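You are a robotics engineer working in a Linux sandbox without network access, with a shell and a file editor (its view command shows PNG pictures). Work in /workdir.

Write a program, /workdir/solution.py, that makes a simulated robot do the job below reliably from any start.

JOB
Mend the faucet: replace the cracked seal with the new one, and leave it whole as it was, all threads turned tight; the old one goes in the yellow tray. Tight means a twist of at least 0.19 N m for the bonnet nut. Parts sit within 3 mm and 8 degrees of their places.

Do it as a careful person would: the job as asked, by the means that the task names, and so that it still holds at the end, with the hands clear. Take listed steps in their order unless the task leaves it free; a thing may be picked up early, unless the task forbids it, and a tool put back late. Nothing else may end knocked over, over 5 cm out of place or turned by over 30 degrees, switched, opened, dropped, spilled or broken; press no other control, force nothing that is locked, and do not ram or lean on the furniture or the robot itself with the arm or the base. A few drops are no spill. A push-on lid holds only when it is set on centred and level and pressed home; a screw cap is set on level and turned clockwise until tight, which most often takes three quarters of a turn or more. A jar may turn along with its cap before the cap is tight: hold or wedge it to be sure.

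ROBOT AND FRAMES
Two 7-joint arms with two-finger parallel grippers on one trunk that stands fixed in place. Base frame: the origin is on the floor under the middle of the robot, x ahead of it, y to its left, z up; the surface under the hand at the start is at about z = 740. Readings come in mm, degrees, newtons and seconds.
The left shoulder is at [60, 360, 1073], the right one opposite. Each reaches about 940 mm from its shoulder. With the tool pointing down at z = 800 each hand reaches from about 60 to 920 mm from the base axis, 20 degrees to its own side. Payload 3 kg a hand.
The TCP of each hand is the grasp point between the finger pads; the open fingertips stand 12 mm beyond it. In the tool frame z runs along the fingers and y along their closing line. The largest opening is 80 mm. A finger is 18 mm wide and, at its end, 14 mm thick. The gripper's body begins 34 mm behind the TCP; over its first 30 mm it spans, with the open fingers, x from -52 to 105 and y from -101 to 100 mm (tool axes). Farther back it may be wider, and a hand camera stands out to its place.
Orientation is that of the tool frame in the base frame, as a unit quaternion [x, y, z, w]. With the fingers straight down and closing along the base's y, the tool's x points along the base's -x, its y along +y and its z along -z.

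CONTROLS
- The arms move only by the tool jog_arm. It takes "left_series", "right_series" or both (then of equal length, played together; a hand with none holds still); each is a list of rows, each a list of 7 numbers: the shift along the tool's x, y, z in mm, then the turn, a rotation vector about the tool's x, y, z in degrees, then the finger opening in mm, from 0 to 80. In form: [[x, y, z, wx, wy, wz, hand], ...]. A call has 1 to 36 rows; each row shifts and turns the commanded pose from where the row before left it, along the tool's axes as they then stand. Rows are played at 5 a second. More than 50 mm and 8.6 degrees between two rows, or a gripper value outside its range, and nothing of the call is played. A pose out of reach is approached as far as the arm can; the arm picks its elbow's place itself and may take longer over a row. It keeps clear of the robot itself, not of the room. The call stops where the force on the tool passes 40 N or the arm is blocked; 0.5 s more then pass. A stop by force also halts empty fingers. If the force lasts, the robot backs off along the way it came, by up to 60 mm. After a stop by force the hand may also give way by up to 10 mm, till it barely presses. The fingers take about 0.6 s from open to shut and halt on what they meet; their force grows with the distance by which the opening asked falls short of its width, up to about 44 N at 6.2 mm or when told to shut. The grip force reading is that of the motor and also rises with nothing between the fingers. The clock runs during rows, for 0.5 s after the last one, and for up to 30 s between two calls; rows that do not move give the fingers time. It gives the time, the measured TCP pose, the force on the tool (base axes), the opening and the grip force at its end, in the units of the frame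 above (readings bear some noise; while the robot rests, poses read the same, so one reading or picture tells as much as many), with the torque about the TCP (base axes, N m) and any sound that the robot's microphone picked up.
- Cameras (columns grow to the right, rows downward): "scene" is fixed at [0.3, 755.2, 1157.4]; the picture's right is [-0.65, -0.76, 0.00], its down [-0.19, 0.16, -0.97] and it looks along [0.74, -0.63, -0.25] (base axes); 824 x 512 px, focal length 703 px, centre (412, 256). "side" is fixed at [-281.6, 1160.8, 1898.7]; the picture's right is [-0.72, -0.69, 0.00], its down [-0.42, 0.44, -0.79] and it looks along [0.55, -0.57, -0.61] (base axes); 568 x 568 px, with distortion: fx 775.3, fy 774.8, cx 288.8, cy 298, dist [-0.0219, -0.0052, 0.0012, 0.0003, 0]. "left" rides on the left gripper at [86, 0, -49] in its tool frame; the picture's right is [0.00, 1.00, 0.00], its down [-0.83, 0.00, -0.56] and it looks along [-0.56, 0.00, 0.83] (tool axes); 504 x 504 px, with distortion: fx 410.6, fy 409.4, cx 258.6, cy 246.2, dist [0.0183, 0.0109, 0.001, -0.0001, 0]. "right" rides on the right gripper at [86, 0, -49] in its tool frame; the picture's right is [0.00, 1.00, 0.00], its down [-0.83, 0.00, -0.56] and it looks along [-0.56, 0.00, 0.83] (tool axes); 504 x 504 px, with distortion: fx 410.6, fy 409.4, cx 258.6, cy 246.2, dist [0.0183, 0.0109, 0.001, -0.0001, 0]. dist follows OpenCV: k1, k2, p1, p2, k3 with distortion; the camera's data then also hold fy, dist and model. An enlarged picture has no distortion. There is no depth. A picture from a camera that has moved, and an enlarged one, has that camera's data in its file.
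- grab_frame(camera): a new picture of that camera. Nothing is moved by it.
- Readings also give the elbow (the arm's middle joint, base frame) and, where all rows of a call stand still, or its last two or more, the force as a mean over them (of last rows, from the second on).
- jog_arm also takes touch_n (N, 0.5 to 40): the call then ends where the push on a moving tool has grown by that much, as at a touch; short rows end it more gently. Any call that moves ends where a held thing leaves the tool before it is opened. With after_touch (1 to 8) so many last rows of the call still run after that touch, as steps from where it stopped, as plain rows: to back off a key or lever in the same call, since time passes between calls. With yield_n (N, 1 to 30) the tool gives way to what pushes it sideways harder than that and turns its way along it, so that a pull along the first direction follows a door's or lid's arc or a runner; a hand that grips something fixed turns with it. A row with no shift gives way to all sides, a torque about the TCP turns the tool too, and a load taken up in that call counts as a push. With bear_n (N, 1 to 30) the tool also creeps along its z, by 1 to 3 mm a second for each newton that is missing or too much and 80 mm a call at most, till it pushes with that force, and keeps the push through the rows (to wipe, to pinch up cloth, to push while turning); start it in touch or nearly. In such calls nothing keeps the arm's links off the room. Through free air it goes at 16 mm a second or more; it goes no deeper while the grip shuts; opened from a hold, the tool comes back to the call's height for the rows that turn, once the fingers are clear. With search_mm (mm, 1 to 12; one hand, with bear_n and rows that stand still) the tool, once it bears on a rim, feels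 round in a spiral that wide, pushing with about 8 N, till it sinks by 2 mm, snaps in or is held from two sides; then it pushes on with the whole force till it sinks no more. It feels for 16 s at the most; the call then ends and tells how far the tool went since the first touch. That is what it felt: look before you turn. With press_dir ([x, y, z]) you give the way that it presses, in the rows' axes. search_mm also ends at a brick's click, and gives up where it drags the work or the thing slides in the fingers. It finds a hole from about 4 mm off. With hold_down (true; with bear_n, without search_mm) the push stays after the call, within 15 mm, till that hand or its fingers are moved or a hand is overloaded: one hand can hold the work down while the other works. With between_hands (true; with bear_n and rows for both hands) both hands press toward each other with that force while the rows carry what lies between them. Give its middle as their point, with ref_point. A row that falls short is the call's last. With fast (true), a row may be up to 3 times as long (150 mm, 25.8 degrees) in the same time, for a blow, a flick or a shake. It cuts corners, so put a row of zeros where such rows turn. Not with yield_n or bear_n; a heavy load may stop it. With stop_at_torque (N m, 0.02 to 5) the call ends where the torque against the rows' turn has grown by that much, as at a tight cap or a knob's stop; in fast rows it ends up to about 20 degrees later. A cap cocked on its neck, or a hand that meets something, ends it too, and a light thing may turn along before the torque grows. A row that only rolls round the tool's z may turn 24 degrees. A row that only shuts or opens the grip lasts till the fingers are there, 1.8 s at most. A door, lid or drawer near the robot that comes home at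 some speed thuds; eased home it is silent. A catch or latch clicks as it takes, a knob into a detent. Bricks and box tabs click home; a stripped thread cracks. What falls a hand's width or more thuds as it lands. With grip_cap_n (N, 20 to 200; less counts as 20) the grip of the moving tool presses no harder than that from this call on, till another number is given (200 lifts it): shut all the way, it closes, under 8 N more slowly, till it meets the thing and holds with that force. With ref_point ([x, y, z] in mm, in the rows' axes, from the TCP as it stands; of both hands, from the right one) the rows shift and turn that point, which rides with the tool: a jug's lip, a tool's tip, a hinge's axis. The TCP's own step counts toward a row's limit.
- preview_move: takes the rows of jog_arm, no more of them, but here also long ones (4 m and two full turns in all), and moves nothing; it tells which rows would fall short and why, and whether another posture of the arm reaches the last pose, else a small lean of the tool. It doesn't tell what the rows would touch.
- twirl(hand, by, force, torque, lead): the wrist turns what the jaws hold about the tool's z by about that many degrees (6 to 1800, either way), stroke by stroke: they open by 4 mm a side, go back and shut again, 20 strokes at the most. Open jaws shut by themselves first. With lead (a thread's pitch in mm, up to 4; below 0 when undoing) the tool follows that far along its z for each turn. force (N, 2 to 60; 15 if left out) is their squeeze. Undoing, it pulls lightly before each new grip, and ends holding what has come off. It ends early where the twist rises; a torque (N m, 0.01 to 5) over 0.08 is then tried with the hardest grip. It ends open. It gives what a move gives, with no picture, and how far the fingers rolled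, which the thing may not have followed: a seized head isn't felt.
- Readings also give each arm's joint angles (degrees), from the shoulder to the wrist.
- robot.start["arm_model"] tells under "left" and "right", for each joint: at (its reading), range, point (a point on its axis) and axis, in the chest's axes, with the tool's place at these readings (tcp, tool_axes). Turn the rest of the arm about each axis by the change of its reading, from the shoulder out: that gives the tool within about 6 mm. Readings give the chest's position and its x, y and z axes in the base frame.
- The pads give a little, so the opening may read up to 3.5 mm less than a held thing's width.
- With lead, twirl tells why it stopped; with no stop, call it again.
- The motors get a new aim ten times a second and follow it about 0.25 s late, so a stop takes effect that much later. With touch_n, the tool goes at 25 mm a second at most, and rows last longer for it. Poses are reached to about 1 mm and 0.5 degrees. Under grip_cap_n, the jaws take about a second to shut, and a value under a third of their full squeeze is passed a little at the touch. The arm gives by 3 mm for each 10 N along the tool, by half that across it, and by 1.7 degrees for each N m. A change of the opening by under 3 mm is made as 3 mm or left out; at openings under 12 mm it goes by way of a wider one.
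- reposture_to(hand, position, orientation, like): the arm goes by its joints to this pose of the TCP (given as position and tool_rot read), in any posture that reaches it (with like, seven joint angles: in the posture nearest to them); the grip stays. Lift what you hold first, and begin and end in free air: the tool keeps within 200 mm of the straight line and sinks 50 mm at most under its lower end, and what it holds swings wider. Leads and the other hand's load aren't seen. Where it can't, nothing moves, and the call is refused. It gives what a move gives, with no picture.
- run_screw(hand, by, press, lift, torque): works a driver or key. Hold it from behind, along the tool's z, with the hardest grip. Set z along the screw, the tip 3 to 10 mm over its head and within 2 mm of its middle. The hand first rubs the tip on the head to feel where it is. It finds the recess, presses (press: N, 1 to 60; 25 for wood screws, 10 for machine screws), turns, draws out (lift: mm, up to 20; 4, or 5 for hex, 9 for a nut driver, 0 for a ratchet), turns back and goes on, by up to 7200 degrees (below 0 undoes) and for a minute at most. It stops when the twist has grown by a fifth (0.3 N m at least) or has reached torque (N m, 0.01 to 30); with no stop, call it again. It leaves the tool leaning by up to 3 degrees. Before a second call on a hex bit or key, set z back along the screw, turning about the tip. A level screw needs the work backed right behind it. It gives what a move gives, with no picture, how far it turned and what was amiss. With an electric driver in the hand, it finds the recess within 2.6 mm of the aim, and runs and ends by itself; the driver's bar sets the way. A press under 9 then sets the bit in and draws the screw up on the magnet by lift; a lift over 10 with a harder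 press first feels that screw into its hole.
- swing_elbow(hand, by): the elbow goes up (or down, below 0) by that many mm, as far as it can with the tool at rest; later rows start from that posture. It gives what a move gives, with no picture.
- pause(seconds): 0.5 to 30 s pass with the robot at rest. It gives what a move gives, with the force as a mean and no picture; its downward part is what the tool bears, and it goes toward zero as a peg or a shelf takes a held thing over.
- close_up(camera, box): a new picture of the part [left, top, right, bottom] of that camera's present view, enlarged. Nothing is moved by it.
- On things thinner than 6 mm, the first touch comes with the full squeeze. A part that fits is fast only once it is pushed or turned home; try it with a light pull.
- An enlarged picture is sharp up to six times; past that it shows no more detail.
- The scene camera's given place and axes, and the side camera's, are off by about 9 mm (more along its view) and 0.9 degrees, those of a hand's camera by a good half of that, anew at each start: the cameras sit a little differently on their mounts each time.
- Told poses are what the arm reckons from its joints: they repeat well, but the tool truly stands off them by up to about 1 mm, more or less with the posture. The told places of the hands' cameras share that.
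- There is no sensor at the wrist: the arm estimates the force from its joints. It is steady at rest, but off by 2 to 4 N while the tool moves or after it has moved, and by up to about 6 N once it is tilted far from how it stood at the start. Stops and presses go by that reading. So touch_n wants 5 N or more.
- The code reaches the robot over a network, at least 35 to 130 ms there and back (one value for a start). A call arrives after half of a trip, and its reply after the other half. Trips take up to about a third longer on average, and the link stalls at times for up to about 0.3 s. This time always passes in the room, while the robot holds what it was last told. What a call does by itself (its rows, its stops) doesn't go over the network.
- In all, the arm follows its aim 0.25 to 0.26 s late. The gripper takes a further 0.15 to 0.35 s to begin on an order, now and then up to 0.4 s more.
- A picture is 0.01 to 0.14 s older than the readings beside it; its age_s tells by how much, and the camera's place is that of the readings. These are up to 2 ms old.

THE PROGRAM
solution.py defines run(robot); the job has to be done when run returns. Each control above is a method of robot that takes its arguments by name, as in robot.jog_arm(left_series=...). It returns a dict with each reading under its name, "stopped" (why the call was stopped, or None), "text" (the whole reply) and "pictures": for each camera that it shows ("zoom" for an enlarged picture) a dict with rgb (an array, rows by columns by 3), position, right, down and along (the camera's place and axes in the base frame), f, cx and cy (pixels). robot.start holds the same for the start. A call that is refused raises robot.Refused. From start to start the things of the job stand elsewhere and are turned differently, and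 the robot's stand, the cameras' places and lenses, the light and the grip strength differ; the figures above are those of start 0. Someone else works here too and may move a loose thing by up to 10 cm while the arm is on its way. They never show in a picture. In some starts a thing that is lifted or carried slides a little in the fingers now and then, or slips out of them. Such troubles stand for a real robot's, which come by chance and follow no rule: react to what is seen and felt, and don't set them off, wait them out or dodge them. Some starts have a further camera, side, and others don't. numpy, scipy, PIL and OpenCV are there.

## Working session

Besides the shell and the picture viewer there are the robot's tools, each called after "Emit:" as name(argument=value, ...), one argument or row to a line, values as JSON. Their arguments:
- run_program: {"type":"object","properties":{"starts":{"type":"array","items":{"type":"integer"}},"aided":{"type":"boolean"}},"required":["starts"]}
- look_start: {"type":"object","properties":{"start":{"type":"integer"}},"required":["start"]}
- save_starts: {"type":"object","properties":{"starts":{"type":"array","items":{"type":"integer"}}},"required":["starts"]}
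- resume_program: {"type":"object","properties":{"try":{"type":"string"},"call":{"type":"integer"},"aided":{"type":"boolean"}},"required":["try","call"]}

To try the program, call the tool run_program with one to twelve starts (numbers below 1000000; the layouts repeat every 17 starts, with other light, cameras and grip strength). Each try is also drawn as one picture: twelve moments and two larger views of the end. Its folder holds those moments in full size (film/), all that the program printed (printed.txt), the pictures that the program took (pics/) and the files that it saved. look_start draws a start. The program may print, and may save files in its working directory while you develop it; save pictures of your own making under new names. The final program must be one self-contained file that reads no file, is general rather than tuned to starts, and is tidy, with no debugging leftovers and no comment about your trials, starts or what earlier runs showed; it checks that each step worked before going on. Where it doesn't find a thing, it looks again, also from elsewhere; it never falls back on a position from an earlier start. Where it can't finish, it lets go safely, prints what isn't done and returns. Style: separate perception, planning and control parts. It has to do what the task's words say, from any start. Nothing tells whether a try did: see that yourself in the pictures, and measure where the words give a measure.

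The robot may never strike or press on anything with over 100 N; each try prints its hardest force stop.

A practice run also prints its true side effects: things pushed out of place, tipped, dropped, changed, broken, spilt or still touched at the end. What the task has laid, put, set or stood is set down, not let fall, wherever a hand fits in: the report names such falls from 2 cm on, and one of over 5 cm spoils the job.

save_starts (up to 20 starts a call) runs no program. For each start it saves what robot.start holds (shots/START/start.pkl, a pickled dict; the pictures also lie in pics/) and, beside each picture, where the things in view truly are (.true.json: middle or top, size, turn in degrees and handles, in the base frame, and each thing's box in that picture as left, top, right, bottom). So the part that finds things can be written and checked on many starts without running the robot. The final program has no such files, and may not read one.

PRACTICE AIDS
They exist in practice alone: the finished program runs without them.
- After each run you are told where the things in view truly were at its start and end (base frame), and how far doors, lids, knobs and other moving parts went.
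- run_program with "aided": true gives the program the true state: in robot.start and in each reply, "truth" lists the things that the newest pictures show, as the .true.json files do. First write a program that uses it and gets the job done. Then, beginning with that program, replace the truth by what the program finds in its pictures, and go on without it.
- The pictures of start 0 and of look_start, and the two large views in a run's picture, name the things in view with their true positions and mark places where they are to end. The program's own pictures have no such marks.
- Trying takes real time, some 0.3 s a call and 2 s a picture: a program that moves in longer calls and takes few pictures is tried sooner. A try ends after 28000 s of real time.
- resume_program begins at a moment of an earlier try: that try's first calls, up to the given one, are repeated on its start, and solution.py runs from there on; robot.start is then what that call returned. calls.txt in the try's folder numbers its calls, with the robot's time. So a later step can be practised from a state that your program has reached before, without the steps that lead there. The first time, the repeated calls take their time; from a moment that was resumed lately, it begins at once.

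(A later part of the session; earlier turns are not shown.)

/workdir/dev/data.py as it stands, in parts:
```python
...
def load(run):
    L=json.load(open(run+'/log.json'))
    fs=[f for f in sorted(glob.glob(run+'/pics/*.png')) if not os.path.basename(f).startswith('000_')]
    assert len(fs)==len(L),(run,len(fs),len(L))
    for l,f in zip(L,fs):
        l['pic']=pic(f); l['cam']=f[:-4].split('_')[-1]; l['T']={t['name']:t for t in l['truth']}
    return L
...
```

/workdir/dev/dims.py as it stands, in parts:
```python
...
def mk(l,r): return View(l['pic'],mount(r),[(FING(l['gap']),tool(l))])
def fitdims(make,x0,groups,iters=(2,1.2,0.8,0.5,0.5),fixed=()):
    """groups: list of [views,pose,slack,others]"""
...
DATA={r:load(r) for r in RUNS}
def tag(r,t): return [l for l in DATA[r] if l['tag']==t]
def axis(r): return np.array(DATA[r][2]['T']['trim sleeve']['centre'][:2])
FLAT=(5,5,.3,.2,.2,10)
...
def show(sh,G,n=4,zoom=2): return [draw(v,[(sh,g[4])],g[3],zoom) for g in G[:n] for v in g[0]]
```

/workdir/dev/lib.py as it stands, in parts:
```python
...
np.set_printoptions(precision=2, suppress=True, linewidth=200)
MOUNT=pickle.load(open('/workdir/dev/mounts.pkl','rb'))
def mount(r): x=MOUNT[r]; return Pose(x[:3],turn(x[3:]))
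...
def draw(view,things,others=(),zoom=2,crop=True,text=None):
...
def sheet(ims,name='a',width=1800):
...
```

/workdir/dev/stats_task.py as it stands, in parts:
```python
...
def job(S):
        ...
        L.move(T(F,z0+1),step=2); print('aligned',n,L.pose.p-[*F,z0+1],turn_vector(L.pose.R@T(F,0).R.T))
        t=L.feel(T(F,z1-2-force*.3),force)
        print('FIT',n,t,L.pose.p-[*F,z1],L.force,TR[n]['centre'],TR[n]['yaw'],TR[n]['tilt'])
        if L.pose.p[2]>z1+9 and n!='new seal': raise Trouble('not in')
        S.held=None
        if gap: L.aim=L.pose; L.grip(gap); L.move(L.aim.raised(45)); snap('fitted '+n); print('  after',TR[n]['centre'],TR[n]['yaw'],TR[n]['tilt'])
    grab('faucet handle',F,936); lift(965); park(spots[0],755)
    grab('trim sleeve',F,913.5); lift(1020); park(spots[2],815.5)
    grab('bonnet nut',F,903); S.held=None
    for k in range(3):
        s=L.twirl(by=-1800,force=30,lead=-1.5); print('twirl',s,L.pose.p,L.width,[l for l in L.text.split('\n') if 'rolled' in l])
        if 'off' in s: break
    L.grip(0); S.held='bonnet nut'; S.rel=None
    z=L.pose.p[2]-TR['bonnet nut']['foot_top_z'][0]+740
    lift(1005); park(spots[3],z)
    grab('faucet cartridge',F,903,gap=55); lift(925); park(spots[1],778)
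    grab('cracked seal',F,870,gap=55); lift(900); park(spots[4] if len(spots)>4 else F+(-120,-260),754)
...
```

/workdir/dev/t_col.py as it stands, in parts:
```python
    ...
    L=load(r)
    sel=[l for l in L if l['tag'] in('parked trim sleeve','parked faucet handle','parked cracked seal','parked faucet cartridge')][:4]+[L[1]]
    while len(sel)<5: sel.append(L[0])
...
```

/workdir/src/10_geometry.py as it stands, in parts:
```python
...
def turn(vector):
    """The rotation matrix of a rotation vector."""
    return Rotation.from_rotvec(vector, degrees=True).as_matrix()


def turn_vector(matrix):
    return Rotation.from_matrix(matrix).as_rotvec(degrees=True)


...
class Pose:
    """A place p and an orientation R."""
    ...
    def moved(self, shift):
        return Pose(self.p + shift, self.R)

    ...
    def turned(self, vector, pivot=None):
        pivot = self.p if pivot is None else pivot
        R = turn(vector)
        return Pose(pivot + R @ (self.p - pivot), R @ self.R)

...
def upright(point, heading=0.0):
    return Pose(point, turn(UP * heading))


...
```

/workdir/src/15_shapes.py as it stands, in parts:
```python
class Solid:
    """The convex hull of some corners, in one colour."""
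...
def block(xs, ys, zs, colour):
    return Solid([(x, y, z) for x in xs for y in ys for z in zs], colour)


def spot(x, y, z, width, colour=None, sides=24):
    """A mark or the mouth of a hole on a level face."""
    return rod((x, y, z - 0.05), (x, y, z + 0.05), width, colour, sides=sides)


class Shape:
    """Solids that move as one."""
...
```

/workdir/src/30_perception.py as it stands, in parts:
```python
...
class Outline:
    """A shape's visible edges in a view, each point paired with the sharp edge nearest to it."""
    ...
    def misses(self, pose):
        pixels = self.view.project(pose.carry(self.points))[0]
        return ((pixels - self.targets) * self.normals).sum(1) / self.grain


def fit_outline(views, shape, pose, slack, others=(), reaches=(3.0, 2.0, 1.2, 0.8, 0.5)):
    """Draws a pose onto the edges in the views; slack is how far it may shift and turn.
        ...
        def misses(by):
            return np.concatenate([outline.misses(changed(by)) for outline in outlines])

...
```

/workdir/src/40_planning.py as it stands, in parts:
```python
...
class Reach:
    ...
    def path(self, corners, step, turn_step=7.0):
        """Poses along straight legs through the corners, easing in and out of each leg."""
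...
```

View /workdir/v/a.png

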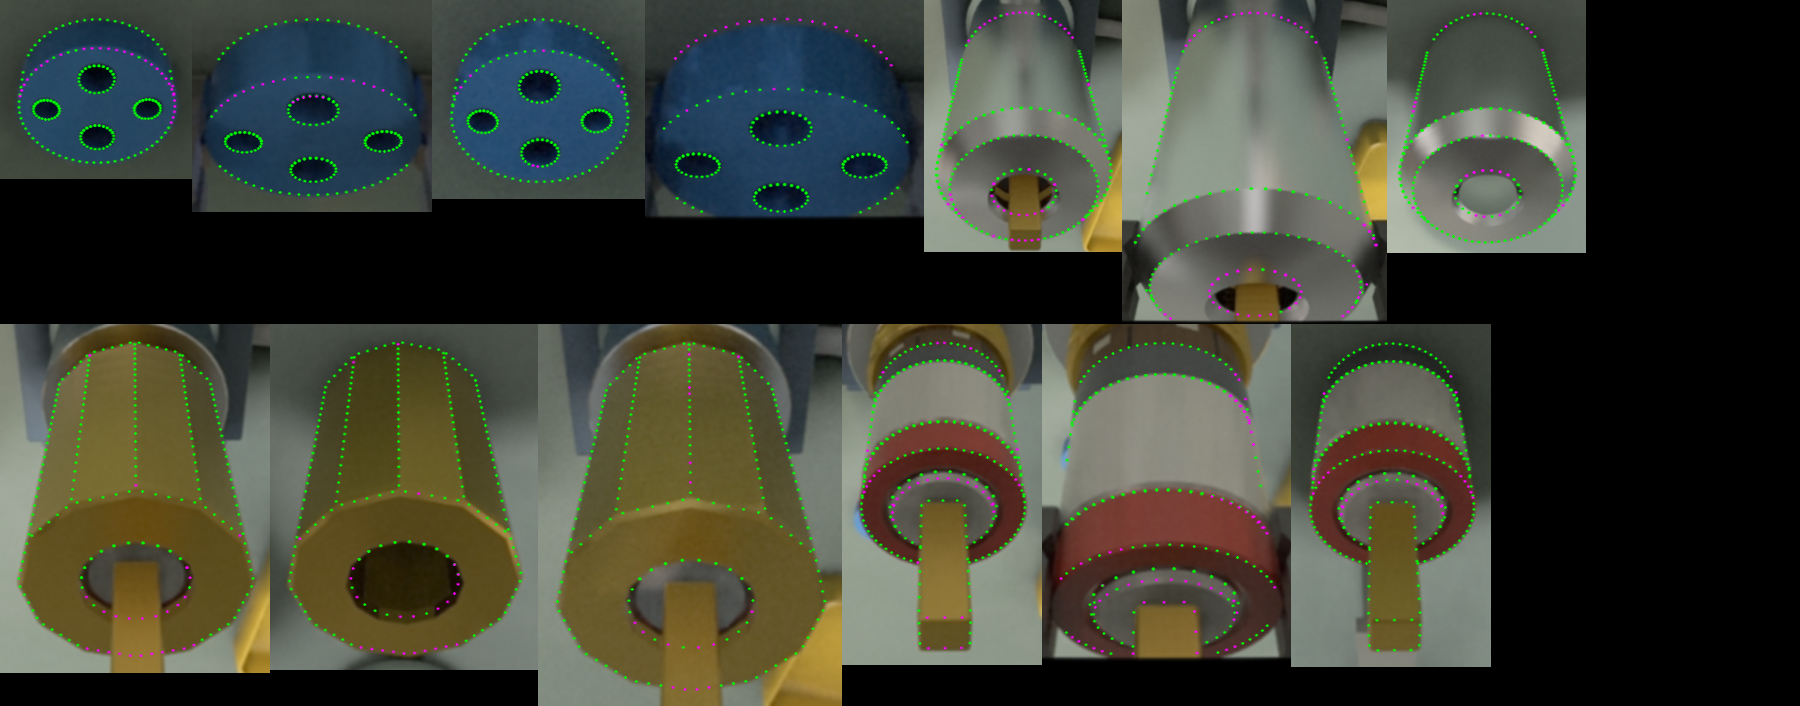

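```bash
cd /workdir && cat > /tmp/a.py <<'E'
import sys; sys.path.insert(0,'/workdir/dev')
from dims import *
ims=[]
def handle(d,c,h,t,w,L,z0,z1,th,dot):
    lever=Solid([(x,y,z-k) for x,z in((10,z0),(L,z1)) for y in(-w,w) for k in(0,th)],'chrome')
    return Shape(rod(0,c,d,'chrome'),rod(c,h,d,'chrome',t),lever,spot(0,5,h,dot,'red'),spot(0,-5,h,dot,'blue'))
G=[]
for r in RUNS:
    ls=[l for l in tag(r,'cal')[1:6]+tag(r,'hover faucet handle')[:1]+tag(r,'gripped faucet handle')[:1]]
    G.append([[mk(l,r) for l in ls],Pose([*axis(r),921],turn([0,0,90])@turn([0,4,0])),(2,2,.3,.5,.3,3),()])
x0=dict(d=40,c=21,h=25,t=31,w=8,L=92,z0=21,z1=41,th=6,dot=6)
sh=fitdims(handle,x0,G); ims+=show(sh,G,1,1)
for g in G: print(g[4].p-g[1].p,turn_vector(g[4].R@g[1].R.T))
G=[]
for r in RUNS:
    ls=[l for l in tag(r,'parked faucet handle')+tag(r,'hover faucet handle')[1:]+tag(r,'gripped faucet handle')[1:]]
    if not ls or ls[0]['T']['faucet handle']['tilt']>9: continue
    t=ls[0]['T']['faucet handle']; print(t)
    G.append([[mk(l,r) for l in ls],upright([t['centre'][0],t['centre'][1]-36,740],90),FLAT,()])
sh=fitdims(handle,x0,G); ims+=show(sh,G,1,1)
def base(fx,fy,fz,tx,tz,wall,ed,ez,bd,bz,hx,hy,hz,sz0,sz1,sl,sd):
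    S=[block((-tx,tx),(-fy,fy),(tz-5,tz),'navy'),rod(tz,ez,ed,'chrome'),rod(ez,bz,bd,'chrome'),rod((20,0,sz0),(sl,0,sz1),sd,'chrome')]
    for s in(1,-1):
        S+=[block((s*wall,s*tx),(-fy,fy),(0,tz-5),'navy'),block((s*tx,s*fx),(-fy,fy),(0,fz),'navy'),rod((s*(hx-3),hy+16,hz),(s*hx,hy,hz),13,'red' if s>0 else 'blue')]
    return Shape(*S)
G=[]
for r in RUNS:
    ls=DATA[r][1:9]
    G.append([[mk(l,r) for l in ls],upright([*axis(r),740],90),(2,2,.3,.1,.1,1),[(Shape(rod(98,205,56,None)),upright([*axis(r),740]))]])
sh=fitdims(base,dict(fx=75,fy=45,fz=4,tx=48,tz=45,wall=42,ed=61,ez=49,bd=55,bz=98,hx=31,hy=-143,hz=8,sz0=66,sz1=92,sl=185,sd=21),G,fixed=('bz','sl')); ims+=[draw(v,[(sh,G[0][4])],G[0][3],1.3) for v in G[0][0][:5]]
for g in G: print(g[4].p-g[1].p,turn_vector(g[4].R@g[1].R.T))
sheet(ims)
E
time python3 /tmp/a.py
```

```text
{'d': 39.13, 'c': 20.73, 'h': 24.94, 't': 30.08, 'w': 7.96, 'L': 94.38, 'z0': 21.45, 'z1': 38.02, 'th': 5.97, 'dot': 5.47} support [0.61 0.7  0.8 ]
[-0.57 -1.78  0.72] [-0.76  0.31  0.1 ]
[0.32 0.15 0.73] [-0.46 -0.15  0.17]
[-0.39 -1.1   0.71] [-0.32 -0.01  0.13]
[ 0.08 -0.93  0.76] [-0.42  0.14 -0.16]
[ 0.3  -1.89  0.79] [-0.38 -0.06 -0.02]
[-0.67 -0.05  0.78] [-0.42 -0.05 -0.13]
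[-0.49 -0.55  0.77] [-0.35 -0.02  0.03]
[-0.26  0.04  0.79] [-0.31 -0.13 -0.16]
{'name': 'faucet handle', 'centre': [510.0, -24.0, 757.0], 'size': [112.0, 40.0, 35.0], 'yaw': -89.0, 'tilt': 0, 'foot_top_z': [740.0, 775.0]}
{'name': 'faucet handle', 'centre': [560.0, 166.0, 757.0], 'size': [112.0, 40.0, 35.0], 'yaw': -90.0, 'tilt': 0, 'foot_top_z': [740.0, 775.0]}
{'name': 'faucet handle', 'centre': [510.0, 166.0, 757.0], 'size': [112.0, 40.0, 35.0], 'yaw': -90.0, 'tilt': 0, 'foot_top_z': [740.0, 775.0]}
{'name': 'faucet handle', 'centre': [560.0, 165.0, 757.0], 'size': [112.0, 40.0, 35.0], 'yaw': -90.0, 'tilt': 0, 'foot_top_z': [740.0, 775.0]}
{'name': 'faucet handle', 'centre': [510.0, 116.0, 757.0], 'size': [112.0, 40.0, 35.0], 'yaw': -90.0, 'tilt': 0, 'foot_top_z': [740.0, 775.0]}
{'name': 'faucet handle', 'centre': [560.0, 166.0, 757.0], 'size': [112.0, 40.0, 35.0], 'yaw': -90.0, 'tilt': 0, 'foot_top_z': [740.0, 775.0]}
{'name': 'faucet handle', 'centre': [560.0, -23.0, 757.0], 'size': [112.0, 40.0, 35.0], 'yaw': -90.0, 'tilt': 0, 'foot_top_z': [740.0, 775.0]}
{'d': 39.48, 'c': 20.53, 'h': 24.75, 't': 30.27, 'w': 7.99, 'L': 91.47, 'z0': 22.39, 'z1': 37.04, 'th': 5.99, 'dot': 5.42} support [0.59 0.79 0.88]
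{'fx': 75.95, 'fy': 44.73, 'fz': 7.2, 'tx': 48.93, 'tz': 44.72, 'wall': 42.66, 'ed': 62.14, 'ez': 48.35, 'bd': 54.14, 'bz': 98.0, 'hx': 32.31, 'hy': -144.53, 'hz': 9.27, 'sz0': 67.15, 'sz1': 92.72, 'sl': 185.0, 'sd': 20.37} support [0.43 0.55 0.61]
[-0.11 -1.04  1.09] [-0.14  0.1   0.18]
[0.51 0.86 0.11] [-0.04 -0.08  0.06]
[-0.36 -0.22  0.07] [ 0.   -0.05  0.08]
[0.49 0.06 0.15] [-0.04 -0.09 -0.16]
[ 0.43 -1.9  -0.05] [ 0.01 -0.04  0.07]
[-0.65  0.87  0.36] [-0.07 -0.03 -0.16]
[-0.49 -0.18 -0.72] [ 0.05 -0.09  0.02]
[-0.67  0.38 -0.84] [ 0.05 -0.07 -0.01]
real	1m42.051s
user	1m36.314s
sys	0m10.406s
```

View /workdir/v/a.png

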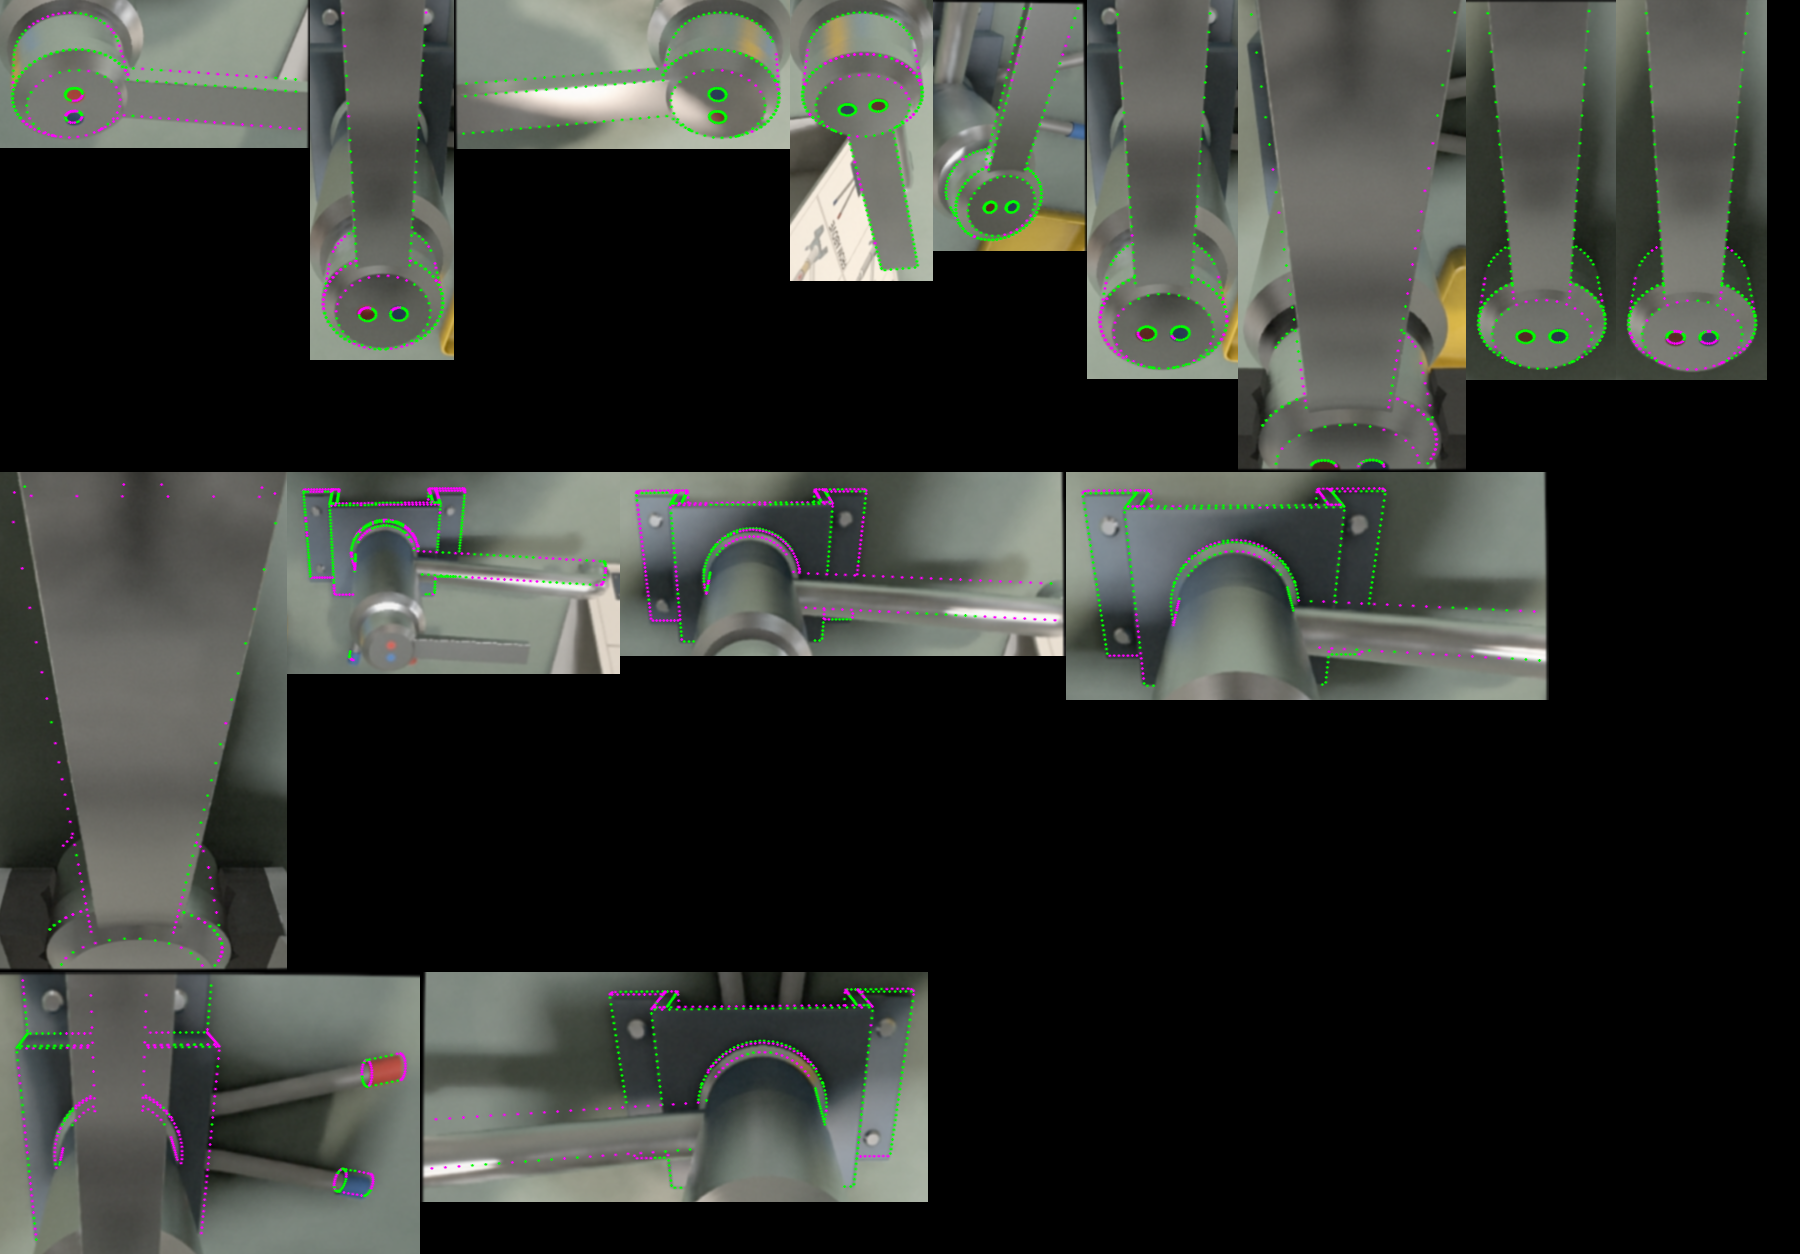

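```bash
cd /workdir && cat > /tmp/a.py <<'E'
import sys; sys.path.insert(0,'/workdir/dev')
from dims import *
ims=[]
for r in RUNS[:2]:
  for t,box in(('hover cracked seal',(160,130,360,380)),('held new seal',(140,150,380,440)),('fitted new seal',(160,130,360,380))):
    l=tag(r,t)[0]; a=l['pic']['rgb'][box[1]:box[3],box[0]:box[2]]; a=(255*(a/255.)**0.6).astype(np.uint8)
    ims.append(Image.fromarray(cv2.resize(a,None,fx=2.5,fy=2.5,interpolation=cv2.INTER_CUBIC)))
sheet(ims,width=1600)
E
time python3 /tmp/a.py
```

```text
real	0m5.928s
user	0m5.648s
sys	0m0.472s
```

View /workdir/v/a.png

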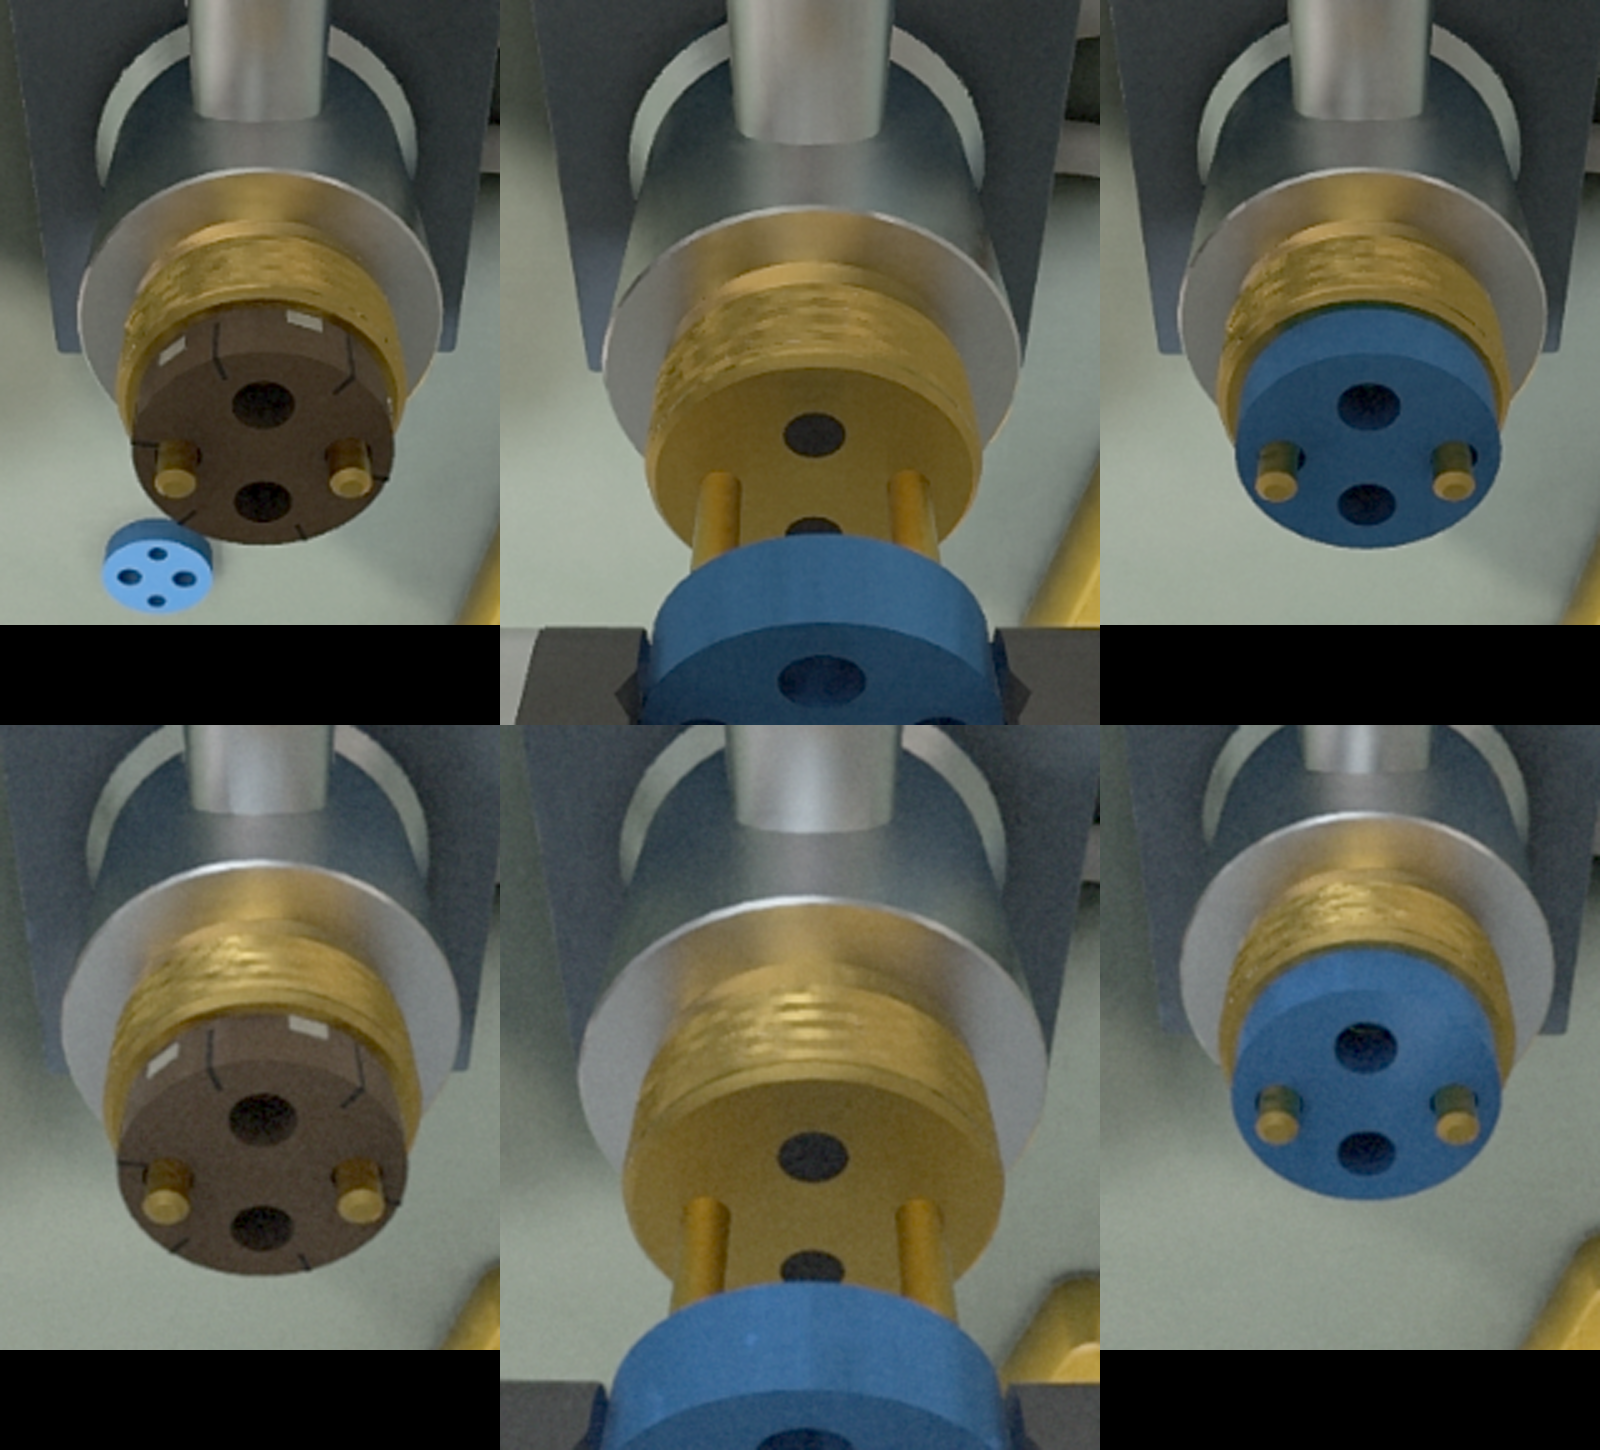

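```bash
cd /workdir && cat > dev/joint.py <<'E'
from dims import *
from scipy.spatial import cKDTree
def seal(d,h,pin,pd,port,qd): return Shape(rod(0,h,d,'blue'),*[spot(0,s*pin,h,pd) for s in(1,-1)],*[spot(s*port,0,h,qd) for s in(1,-1)])
def sleeve(d,c,h,t,hole): return Shape(rod(0,c,d,'chrome'),rod(c,h,d,'chrome',t),spot(0,0,h,hole))
def nut(d,c,h,t,hole): return Shape(rod(0,c,d,'brass',sides=12),rod(c,h,d,'brass',t,sides=12),spot(0,0,h,hole,sides=12))
def cart(d,band,body,neck,nd,top,s,rd,r1,rh): return Shape(rod(0,band,d,None),rod(band,body,d,'grey'),rod(body,neck,nd,'grey'),block((-s/2,s/2),(-s/2,s/2),(neck,top),'brass'),rod(body,r1,rd,'red'),spot(0,0,r1,rh))
def handle(d,c,h,t,w,L,z0,z1,th,dot):
    lever=Solid([(x,y,z-k) for x,z in((10,z0),(L,z1)) for y in(-w,w) for k in(0,th)],'chrome')
    return Shape(rod(0,c,d,'chrome'),rod(c,h,d,'chrome',t),lever,spot(0,5,h,dot,'red'),spot(0,-5,h,dot,'blue'))
def base(fx,fy,fz,tx,tz,wall,ed,ez,bd,bz,hx,hy,hz,sz0,sz1,sl,sd,od,oz,pin,pd,pz,port,qd):
    S=[block((-tx,tx),(-fy,fy),(tz-5,tz),'navy'),rod(tz,ez,ed,'chrome'),rod(ez,bz,bd,'chrome'),rod((20,0,sz0),(sl,0,sz1),sd,'chrome'),rod(bz,oz,od,'brass')]
    for s in(1,-1):
        S+=[block((s*wall,s*tx),(-fy,fy),(0,tz-5),'navy'),block((s*tx,s*fx),(-fy,fy),(0,fz),'navy'),rod((s*(hx-3),hy+16,hz),(s*hx,hy,hz),13,'red' if s>0 else 'blue'),
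            rod((0,s*pin,oz),(0,s*pin,pz),pd,'brass',sides=20),spot(s*port,0,oz,qd)]
    return Shape(*S)
X={seal:dict(d=34,h=9,pin=11,pd=5.8,port=8.6,qd=7.6),sleeve:dict(d=56,c=74,h=80.5,t=46.2,hole=20.4),nut:dict(d=48.8,c=63.5,h=64.8,t=47,hole=23.5),
 cart:dict(d=35,band=8,body=31.5,neck=41.5,nd=21.3,top=69,s=8.8,rd=34.6,r1=40,rh=22.7),handle:dict(d=39.5,c=20.5,h=24.8,t=30.2,w=8,L=92,z0=22.3,z1=35.5,th=6,dot=5.4),
 base:dict(fx=75,fy=45,fz=5,tx=48.5,tz=45,wall=42.5,ed=62,ez=48.3,bd=55,bz=98,hx=32,hy=-144,hz=9,sz0=74,sz1=102,sl=175,sd=20.4,od=38,oz=116,pin=11,pd=4.8,pz=131,port=8.6,qd=7)}
if os.path.exists('/workdir/dev/dims.json'):
    J=json.load(open('/workdir/dev/dims.json'))
    for f in X: X[f]=J[f.__name__]
FIXED={'sl'}
G=[]
def add(f,r,ls,pose,slack=FLAT,others=lambda S:[]):
    if ls: G.append(dict(f=f,r=r,views=[mk(l,r) for l in ls],p0=pose,pose=pose,slack=slack,others=others))
for r in RUNS:
    F=axis(r); at=lambda z,F=F:upright([*F,z],90); HP=Pose([*F,921],turn([0,0,90])@turn([0,4,0]))
    cal=[l for l in DATA[r][1:10] if l['cam']=='left' and (l['T'].get('faucet handle') or {}).get('tilt',4)==4]
    add(handle,r,cal[1:],HP,(2,2,.7,.5,.5,3))
    add(sleeve,r,cal[2:],at(838),(2,2,.3,.1,.1,1),lambda S,HP=HP:[(S[handle],HP)])
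    add(base,r,cal,at(740),(2,2,.3,.1,.1,.3),lambda S,HP=HP,at=at:[(S[handle],HP),(S[sleeve],at(838))])
    add(base,r,tag(r,'hover cracked seal')+tag(r,'fitted new seal'),at(740),(2,2,.3,.1,.1,.3),lambda S,at=at:[(S[seal],at(856))])
    for l in tag(r,'held new seal'): add(base,r,[l],at(740),(2,2,.3,.1,.1,.3),lambda S,at=at,l=l:[(Shape(rod(-1,10,36,None)),at(l['p'][2]-13.5))])
    for f,name,tags in ((seal,'new seal',[['hover new seal'],['fitted new seal']]),(seal,'cracked seal',[['hover cracked seal'],['parked cracked seal']]),(sleeve,'trim sleeve',[['hover trim sleeve'],['parked trim sleeve']]),(nut,'bonnet nut',[['hover bonnet nut'],['parked bonnet nut']]),(cart,'faucet cartridge',[['hover faucet cartridge'],['parked faucet cartridge']])):
        for ts in tags:
            for l in tag(r,ts[0])[:1]:
                t=l['T'].get(name)
                if not t or t['tilt']>1: continue
                z=t['foot_top_z'][0]
                add(f,r,[l],upright([*t['centre'][:2],z],t['yaw']+180),FLAT,(lambda S,at=at:[(S[cart],at(865))]) if z>800 and f in(nut,sleeve) else (lambda S,at=at:[(S[base],at(740))]) if z>800 else lambda S:[])
    for l in tag(r,'parked faucet handle'):
        t=l['T']['faucet handle']; add(handle,r,[l],upright([t['centre'][0],t['centre'][1]-36,740],90))
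names=[(f,k) for f in X for k in X[f] if k not in FIXED]; n=len(names)+6*len(RUNS)
for reach in (2,1.2,.8,.5,.5,.5):
    S={f:f(**X[f]) for f in X}
    alt={(f,k):f(**{**X[f],k:X[f][k]+0.01}) for f,k in names}; trees={k:cKDTree(a.marks[:,0]) for k,a in alt.items()}
    H=np.zeros((n,n)); g=np.zeros(n); sup={}
    for Q in G:
        f,r=Q['f'],Q['r']; oth=Q['others'](S)
        for v in Q['views']: v.camera=v.told@mount(r)
        pose,s=fit_outline(Q['views'],S[f],Q['p0'],Q['slack'],oth,reaches=(2,1.2,reach)); Q['pose']=pose; sup.setdefault(f.__name__,[]).append(s)
        idx=[i for i,(ff,k) in enumerate(names) if ff is f]; ri=len(names)+6*RUNS.index(r); Js=[];ms=[];ws=[]
        for v in Q['views']:
            o=Outline(v,S[f],pose,oth,reach)
            if not len(o.points): continue
            m=o.misses(pose); P=o.points.copy(); cols=[]
            for i in idx:
                o.points=alt[names[i]].marks[trees[names[i]].query(P)[1],0]; d=(o.misses(pose)-m)/0.01; d[np.linalg.norm(o.points-P,axis=1)>0.05]=0; cols.append(d)
            o.points=P
            for k in range(6):
                x=MOUNT[r]+np.eye(6)[k]*1e-3; v.camera=v.told@Pose(x[:3],turn(x[3:])); cols.append((o.misses(pose)-m)/1e-3)
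            v.camera=v.told@mount(r)
            for k in range(6):
                e=np.eye(6)[k]*1e-3*np.array(Q['slack']); cols.append((o.misses(pose.turned(e[3:]).moved(e[:3]))-m)/1e-3)
            Js.append(np.transpose(cols)); ms.append(m); ws.append(0.1*o.weights/(1+(m/(3*reach))**2)**2)
        Jm=np.vstack(Js); m=np.concatenate(ms); w=np.concatenate(ws); idx=idx+list(range(ri,ri+6)); k=len(idx)
        A=Jm.T*w@Jm; A[k:,k:]+=np.eye(6); b=Jm.T*w@m; b[k:]=0
        H[np.ix_(idx,idx)]+=A[:k,:k]-A[:k,k:]@np.linalg.inv(A[k:,k:])@A[k:,:k]; g[idx]+=b[:k]
    d=-np.linalg.solve(H+np.eye(n)*0.5,g)
    for (f,k),v in zip(names,d): X[f][k]=float(round(X[f][k]+v,2))
    for i,r in enumerate(RUNS): MOUNT[r]=MOUNT[r]+d[len(names)+6*i:][:6]
    print(reach,{k:float(np.round(np.median(v),2)) for k,v in sup.items()},flush=True)
for f in X: print(f.__name__,X[f])
for r in RUNS:
    print(r[-7:],MOUNT[r],'  '.join(Q['f'].__name__[:2]+str(np.round(Q['pose'].p-Q['p0'].p,1)) for Q in G if Q['r']==r and (Q['p0'].p[2]>800 or Q['f'] is base)))
json.dump({f.__name__:X[f] for f in X},open('/workdir/dev/dims.json','w')); pickle.dump(MOUNT,open('/workdir/dev/mounts.pkl','wb'))
sheet([draw(v,[(S[Q['f']],Q['pose'])],Q['others'](S),1.3) for Q in G if Q['r']==RUNS[1] for v in Q['views'][:2]])
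E
time python3 dev/joint.py
```

```text
2 {'handle': 0.72, 'sleeve': 0.66, 'base': 0.46, 'seal': 0.76, 'nut': 0.73, 'cart': 0.72}
1.2 {'handle': 0.49, 'sleeve': 0.68, 'base': 0.53, 'seal': 0.31, 'nut': 0.58, 'cart': 0.37}
0.8 {'handle': 0.36, 'sleeve': 0.67, 'base': 0.56, 'seal': 0.31, 'nut': 0.45, 'cart': 0.34}
0.5 {'handle': 0.78, 'sleeve': 0.71, 'base': 0.58, 'seal': 0.83, 'nut': 0.74, 'cart': 0.75}
0.5 {'handle': 0.79, 'sleeve': 0.72, 'base': 0.59, 'seal': 0.86, 'nut': 0.77, 'cart': 0.77}
0.5 {'handle': 0.79, 'sleeve': 0.72, 'base': 0.61, 'seal': 0.87, 'nut': 0.82, 'cart': 0.78}
seal {'d': 34.12, 'h': 9.26, 'pin': 11.0, 'pd': 5.66, 'port': 8.52, 'qd': 7.54}
sleeve {'d': 56.15, 'c': 72.32, 'h': 78.45, 't': 46.07, 'hole': 19.82}
nut {'d': 48.14, 'c': 63.74, 'h': 64.94, 't': 46.24, 'hole': 23.81}
cart {'d': 35.05, 'band': 7.8, 'body': 31.52, 'neck': 40.77, 'nd': 21.73, 'top': 68.9, 's': 8.71, 'rd': 34.59, 'r1': 39.66, 'rh': 22.09}
handle {'d': 39.19, 'c': 20.06, 'h': 24.22, 't': 30.06, 'w': 7.96, 'L': 91.73, 'z0': 20.85, 'z1': 35.93, 'th': 5.8, 'dot': 5.42}
base {'fx': 76.25, 'fy': 44.65, 'fz': 4.33, 'tx': 49.46, 'tz': 42.12, 'wall': 44.35, 'ed': 62.17, 'ez': 44.31, 'bd': 55.03, 'bz': 97.59, 'hx': 32.88, 'hy': -145.15, 'hz': 6.55, 'sz0': 74.03, 'sz1': 102.91, 'sl': 175, 'sd': 20.29, 'od': 38.97, 'oz': 115.76, 'pin': 11.06, 'pd': 5.04, 'pz': 130.31, 'port': 7.74, 'qd': 6.81}
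start10 [-1.69 -5.49 -2.56 -0.24 -0.09  0.16] ha[-0.6 -1.5 -0.5]  sl[-0.6 -1.  -0. ]  ba[-0.7 -1.1  0.5]  ba[-0.5 -0.6 -0.3]  ba[-0.8 -0.6  0.2]  se[-0.  -0.1 -0.1]  se[-0.3 -1.3  0.2]  sl[-0.7 -0.6  0.1]  nu[-0.5 -1.2  0.1]  ca[-0.5 -1.   0.2]
start11 [ 0.1  -2.52 11.5   0.1  -0.44  0.16] ha[ 0.3  0.3 -0.2]  sl[0.4 0.8 0.2]  ba[0.4 0.9 0.2]  ba[0.5 0.7 0.2]  ba[0.2 0.4 0.2]  se[ 0.3  0.2 -0. ]  se[ 0.2  0.4 -0.1]  sl[0.3 0.6 0.2]  nu[0.3 0.3 0.1]  ca[0.  0.1 0.2]
start13 [ 1.14 -4.43  5.43 -0.22  0.35  0.13] ha[-0.4 -1.  -0.4]  sl[-0.3 -0.5  0.1]  ba[-0.5 -0.4  0.3]
start14 [ 4.32 -2.68  0.49  0.27  0.02  0.36] ha[ 0.  -0.6  0.2]  sl[ 0.2 -0.2  0.6]  ba[0.3 0.1 0.4]  ba[ 0.1 -0.   0.3]  ba[ 0.1 -0.2  0.2]  se[ 0.  -0.5 -0. ]  se[-0.1 -0.7 -0.1]  sl[ 0.  -0.7  0.3]  nu[ 0.2 -1.   0.1]  ca[ 0.1 -0.6  0. ]
_start2 [ 2.69  0.3   9.07 -0.5   0.16  0.04] ha[ 0.2 -1.7 -0.6]  sl[ 0.3 -1.4 -0.1]  ba[ 0.4 -1.5 -0.1]  ba[ 0.3 -1.1 -0.3]  ba[ 0.6 -1.1 -0.3]  se[ 0.1 -1.1 -0.3]  se[ 0.5 -1.3 -0.1]  sl[ 0.4 -1.3  0.1]  nu[ 0.2 -1.4 -0.1]  ca[ 0.3 -1.4 -0.2]
_start3 [-3.31 -2.49 -3.49 -0.43 -0.14 -0.58] ha[-0.8  0.2 -0.2]  sl[-0.7  0.7  0.2]  ba[-0.8  0.8  0.3]  ba[-1.1  0.8 -0. ]  ba[-0.9  0.5  0.2]  se[-0.7  1.2 -0.1]  se[-1.1  0.8 -0. ]  sl[-0.9  0.6 -0. ]  nu[-0.7  0.2  0.1]  ca[-0.8  0.4  0.1]
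_start6 [ 0.96 -2.62 -7.68  0.03  0.31 -0.03] ha[-0.5 -0.4 -0.4]  sl[-0.4  0.   0.1]  ba[-0.4 -0.  -0. ]  ba[-0.3  0.2  0.2]  ba[-0.5 -0.   0.2]  se[-0.2 -0.2 -0.1]  se[-0.4 -0.3 -0.1]  sl[-0.4  0.1  0. ]  nu[-0.5 -0.4 -0.1]  ca[-0.5 -0.4 -0.1]
_start8 [-4.26 -7.04 -0.21 -0.17  0.5   0.37] ha[-0.3  0.2 -0.1]  sl[-0.3  0.7  0.2]  ba[-0.4  0.7 -0.1]  ba[-0.3  0.6  0. ]  ba[-0.4  0.6  0.3]  se[-0.2  0.8 -0. ]  se[-0.1  0.2 -0.1]  sl[-0.2  0.2  0.1]  nu[-0.4  0.1  0.1]  ca[-0.5  0.2 -0.1]
real	3m50.499s
user	3m13.886s
sys	0m40.712s
```

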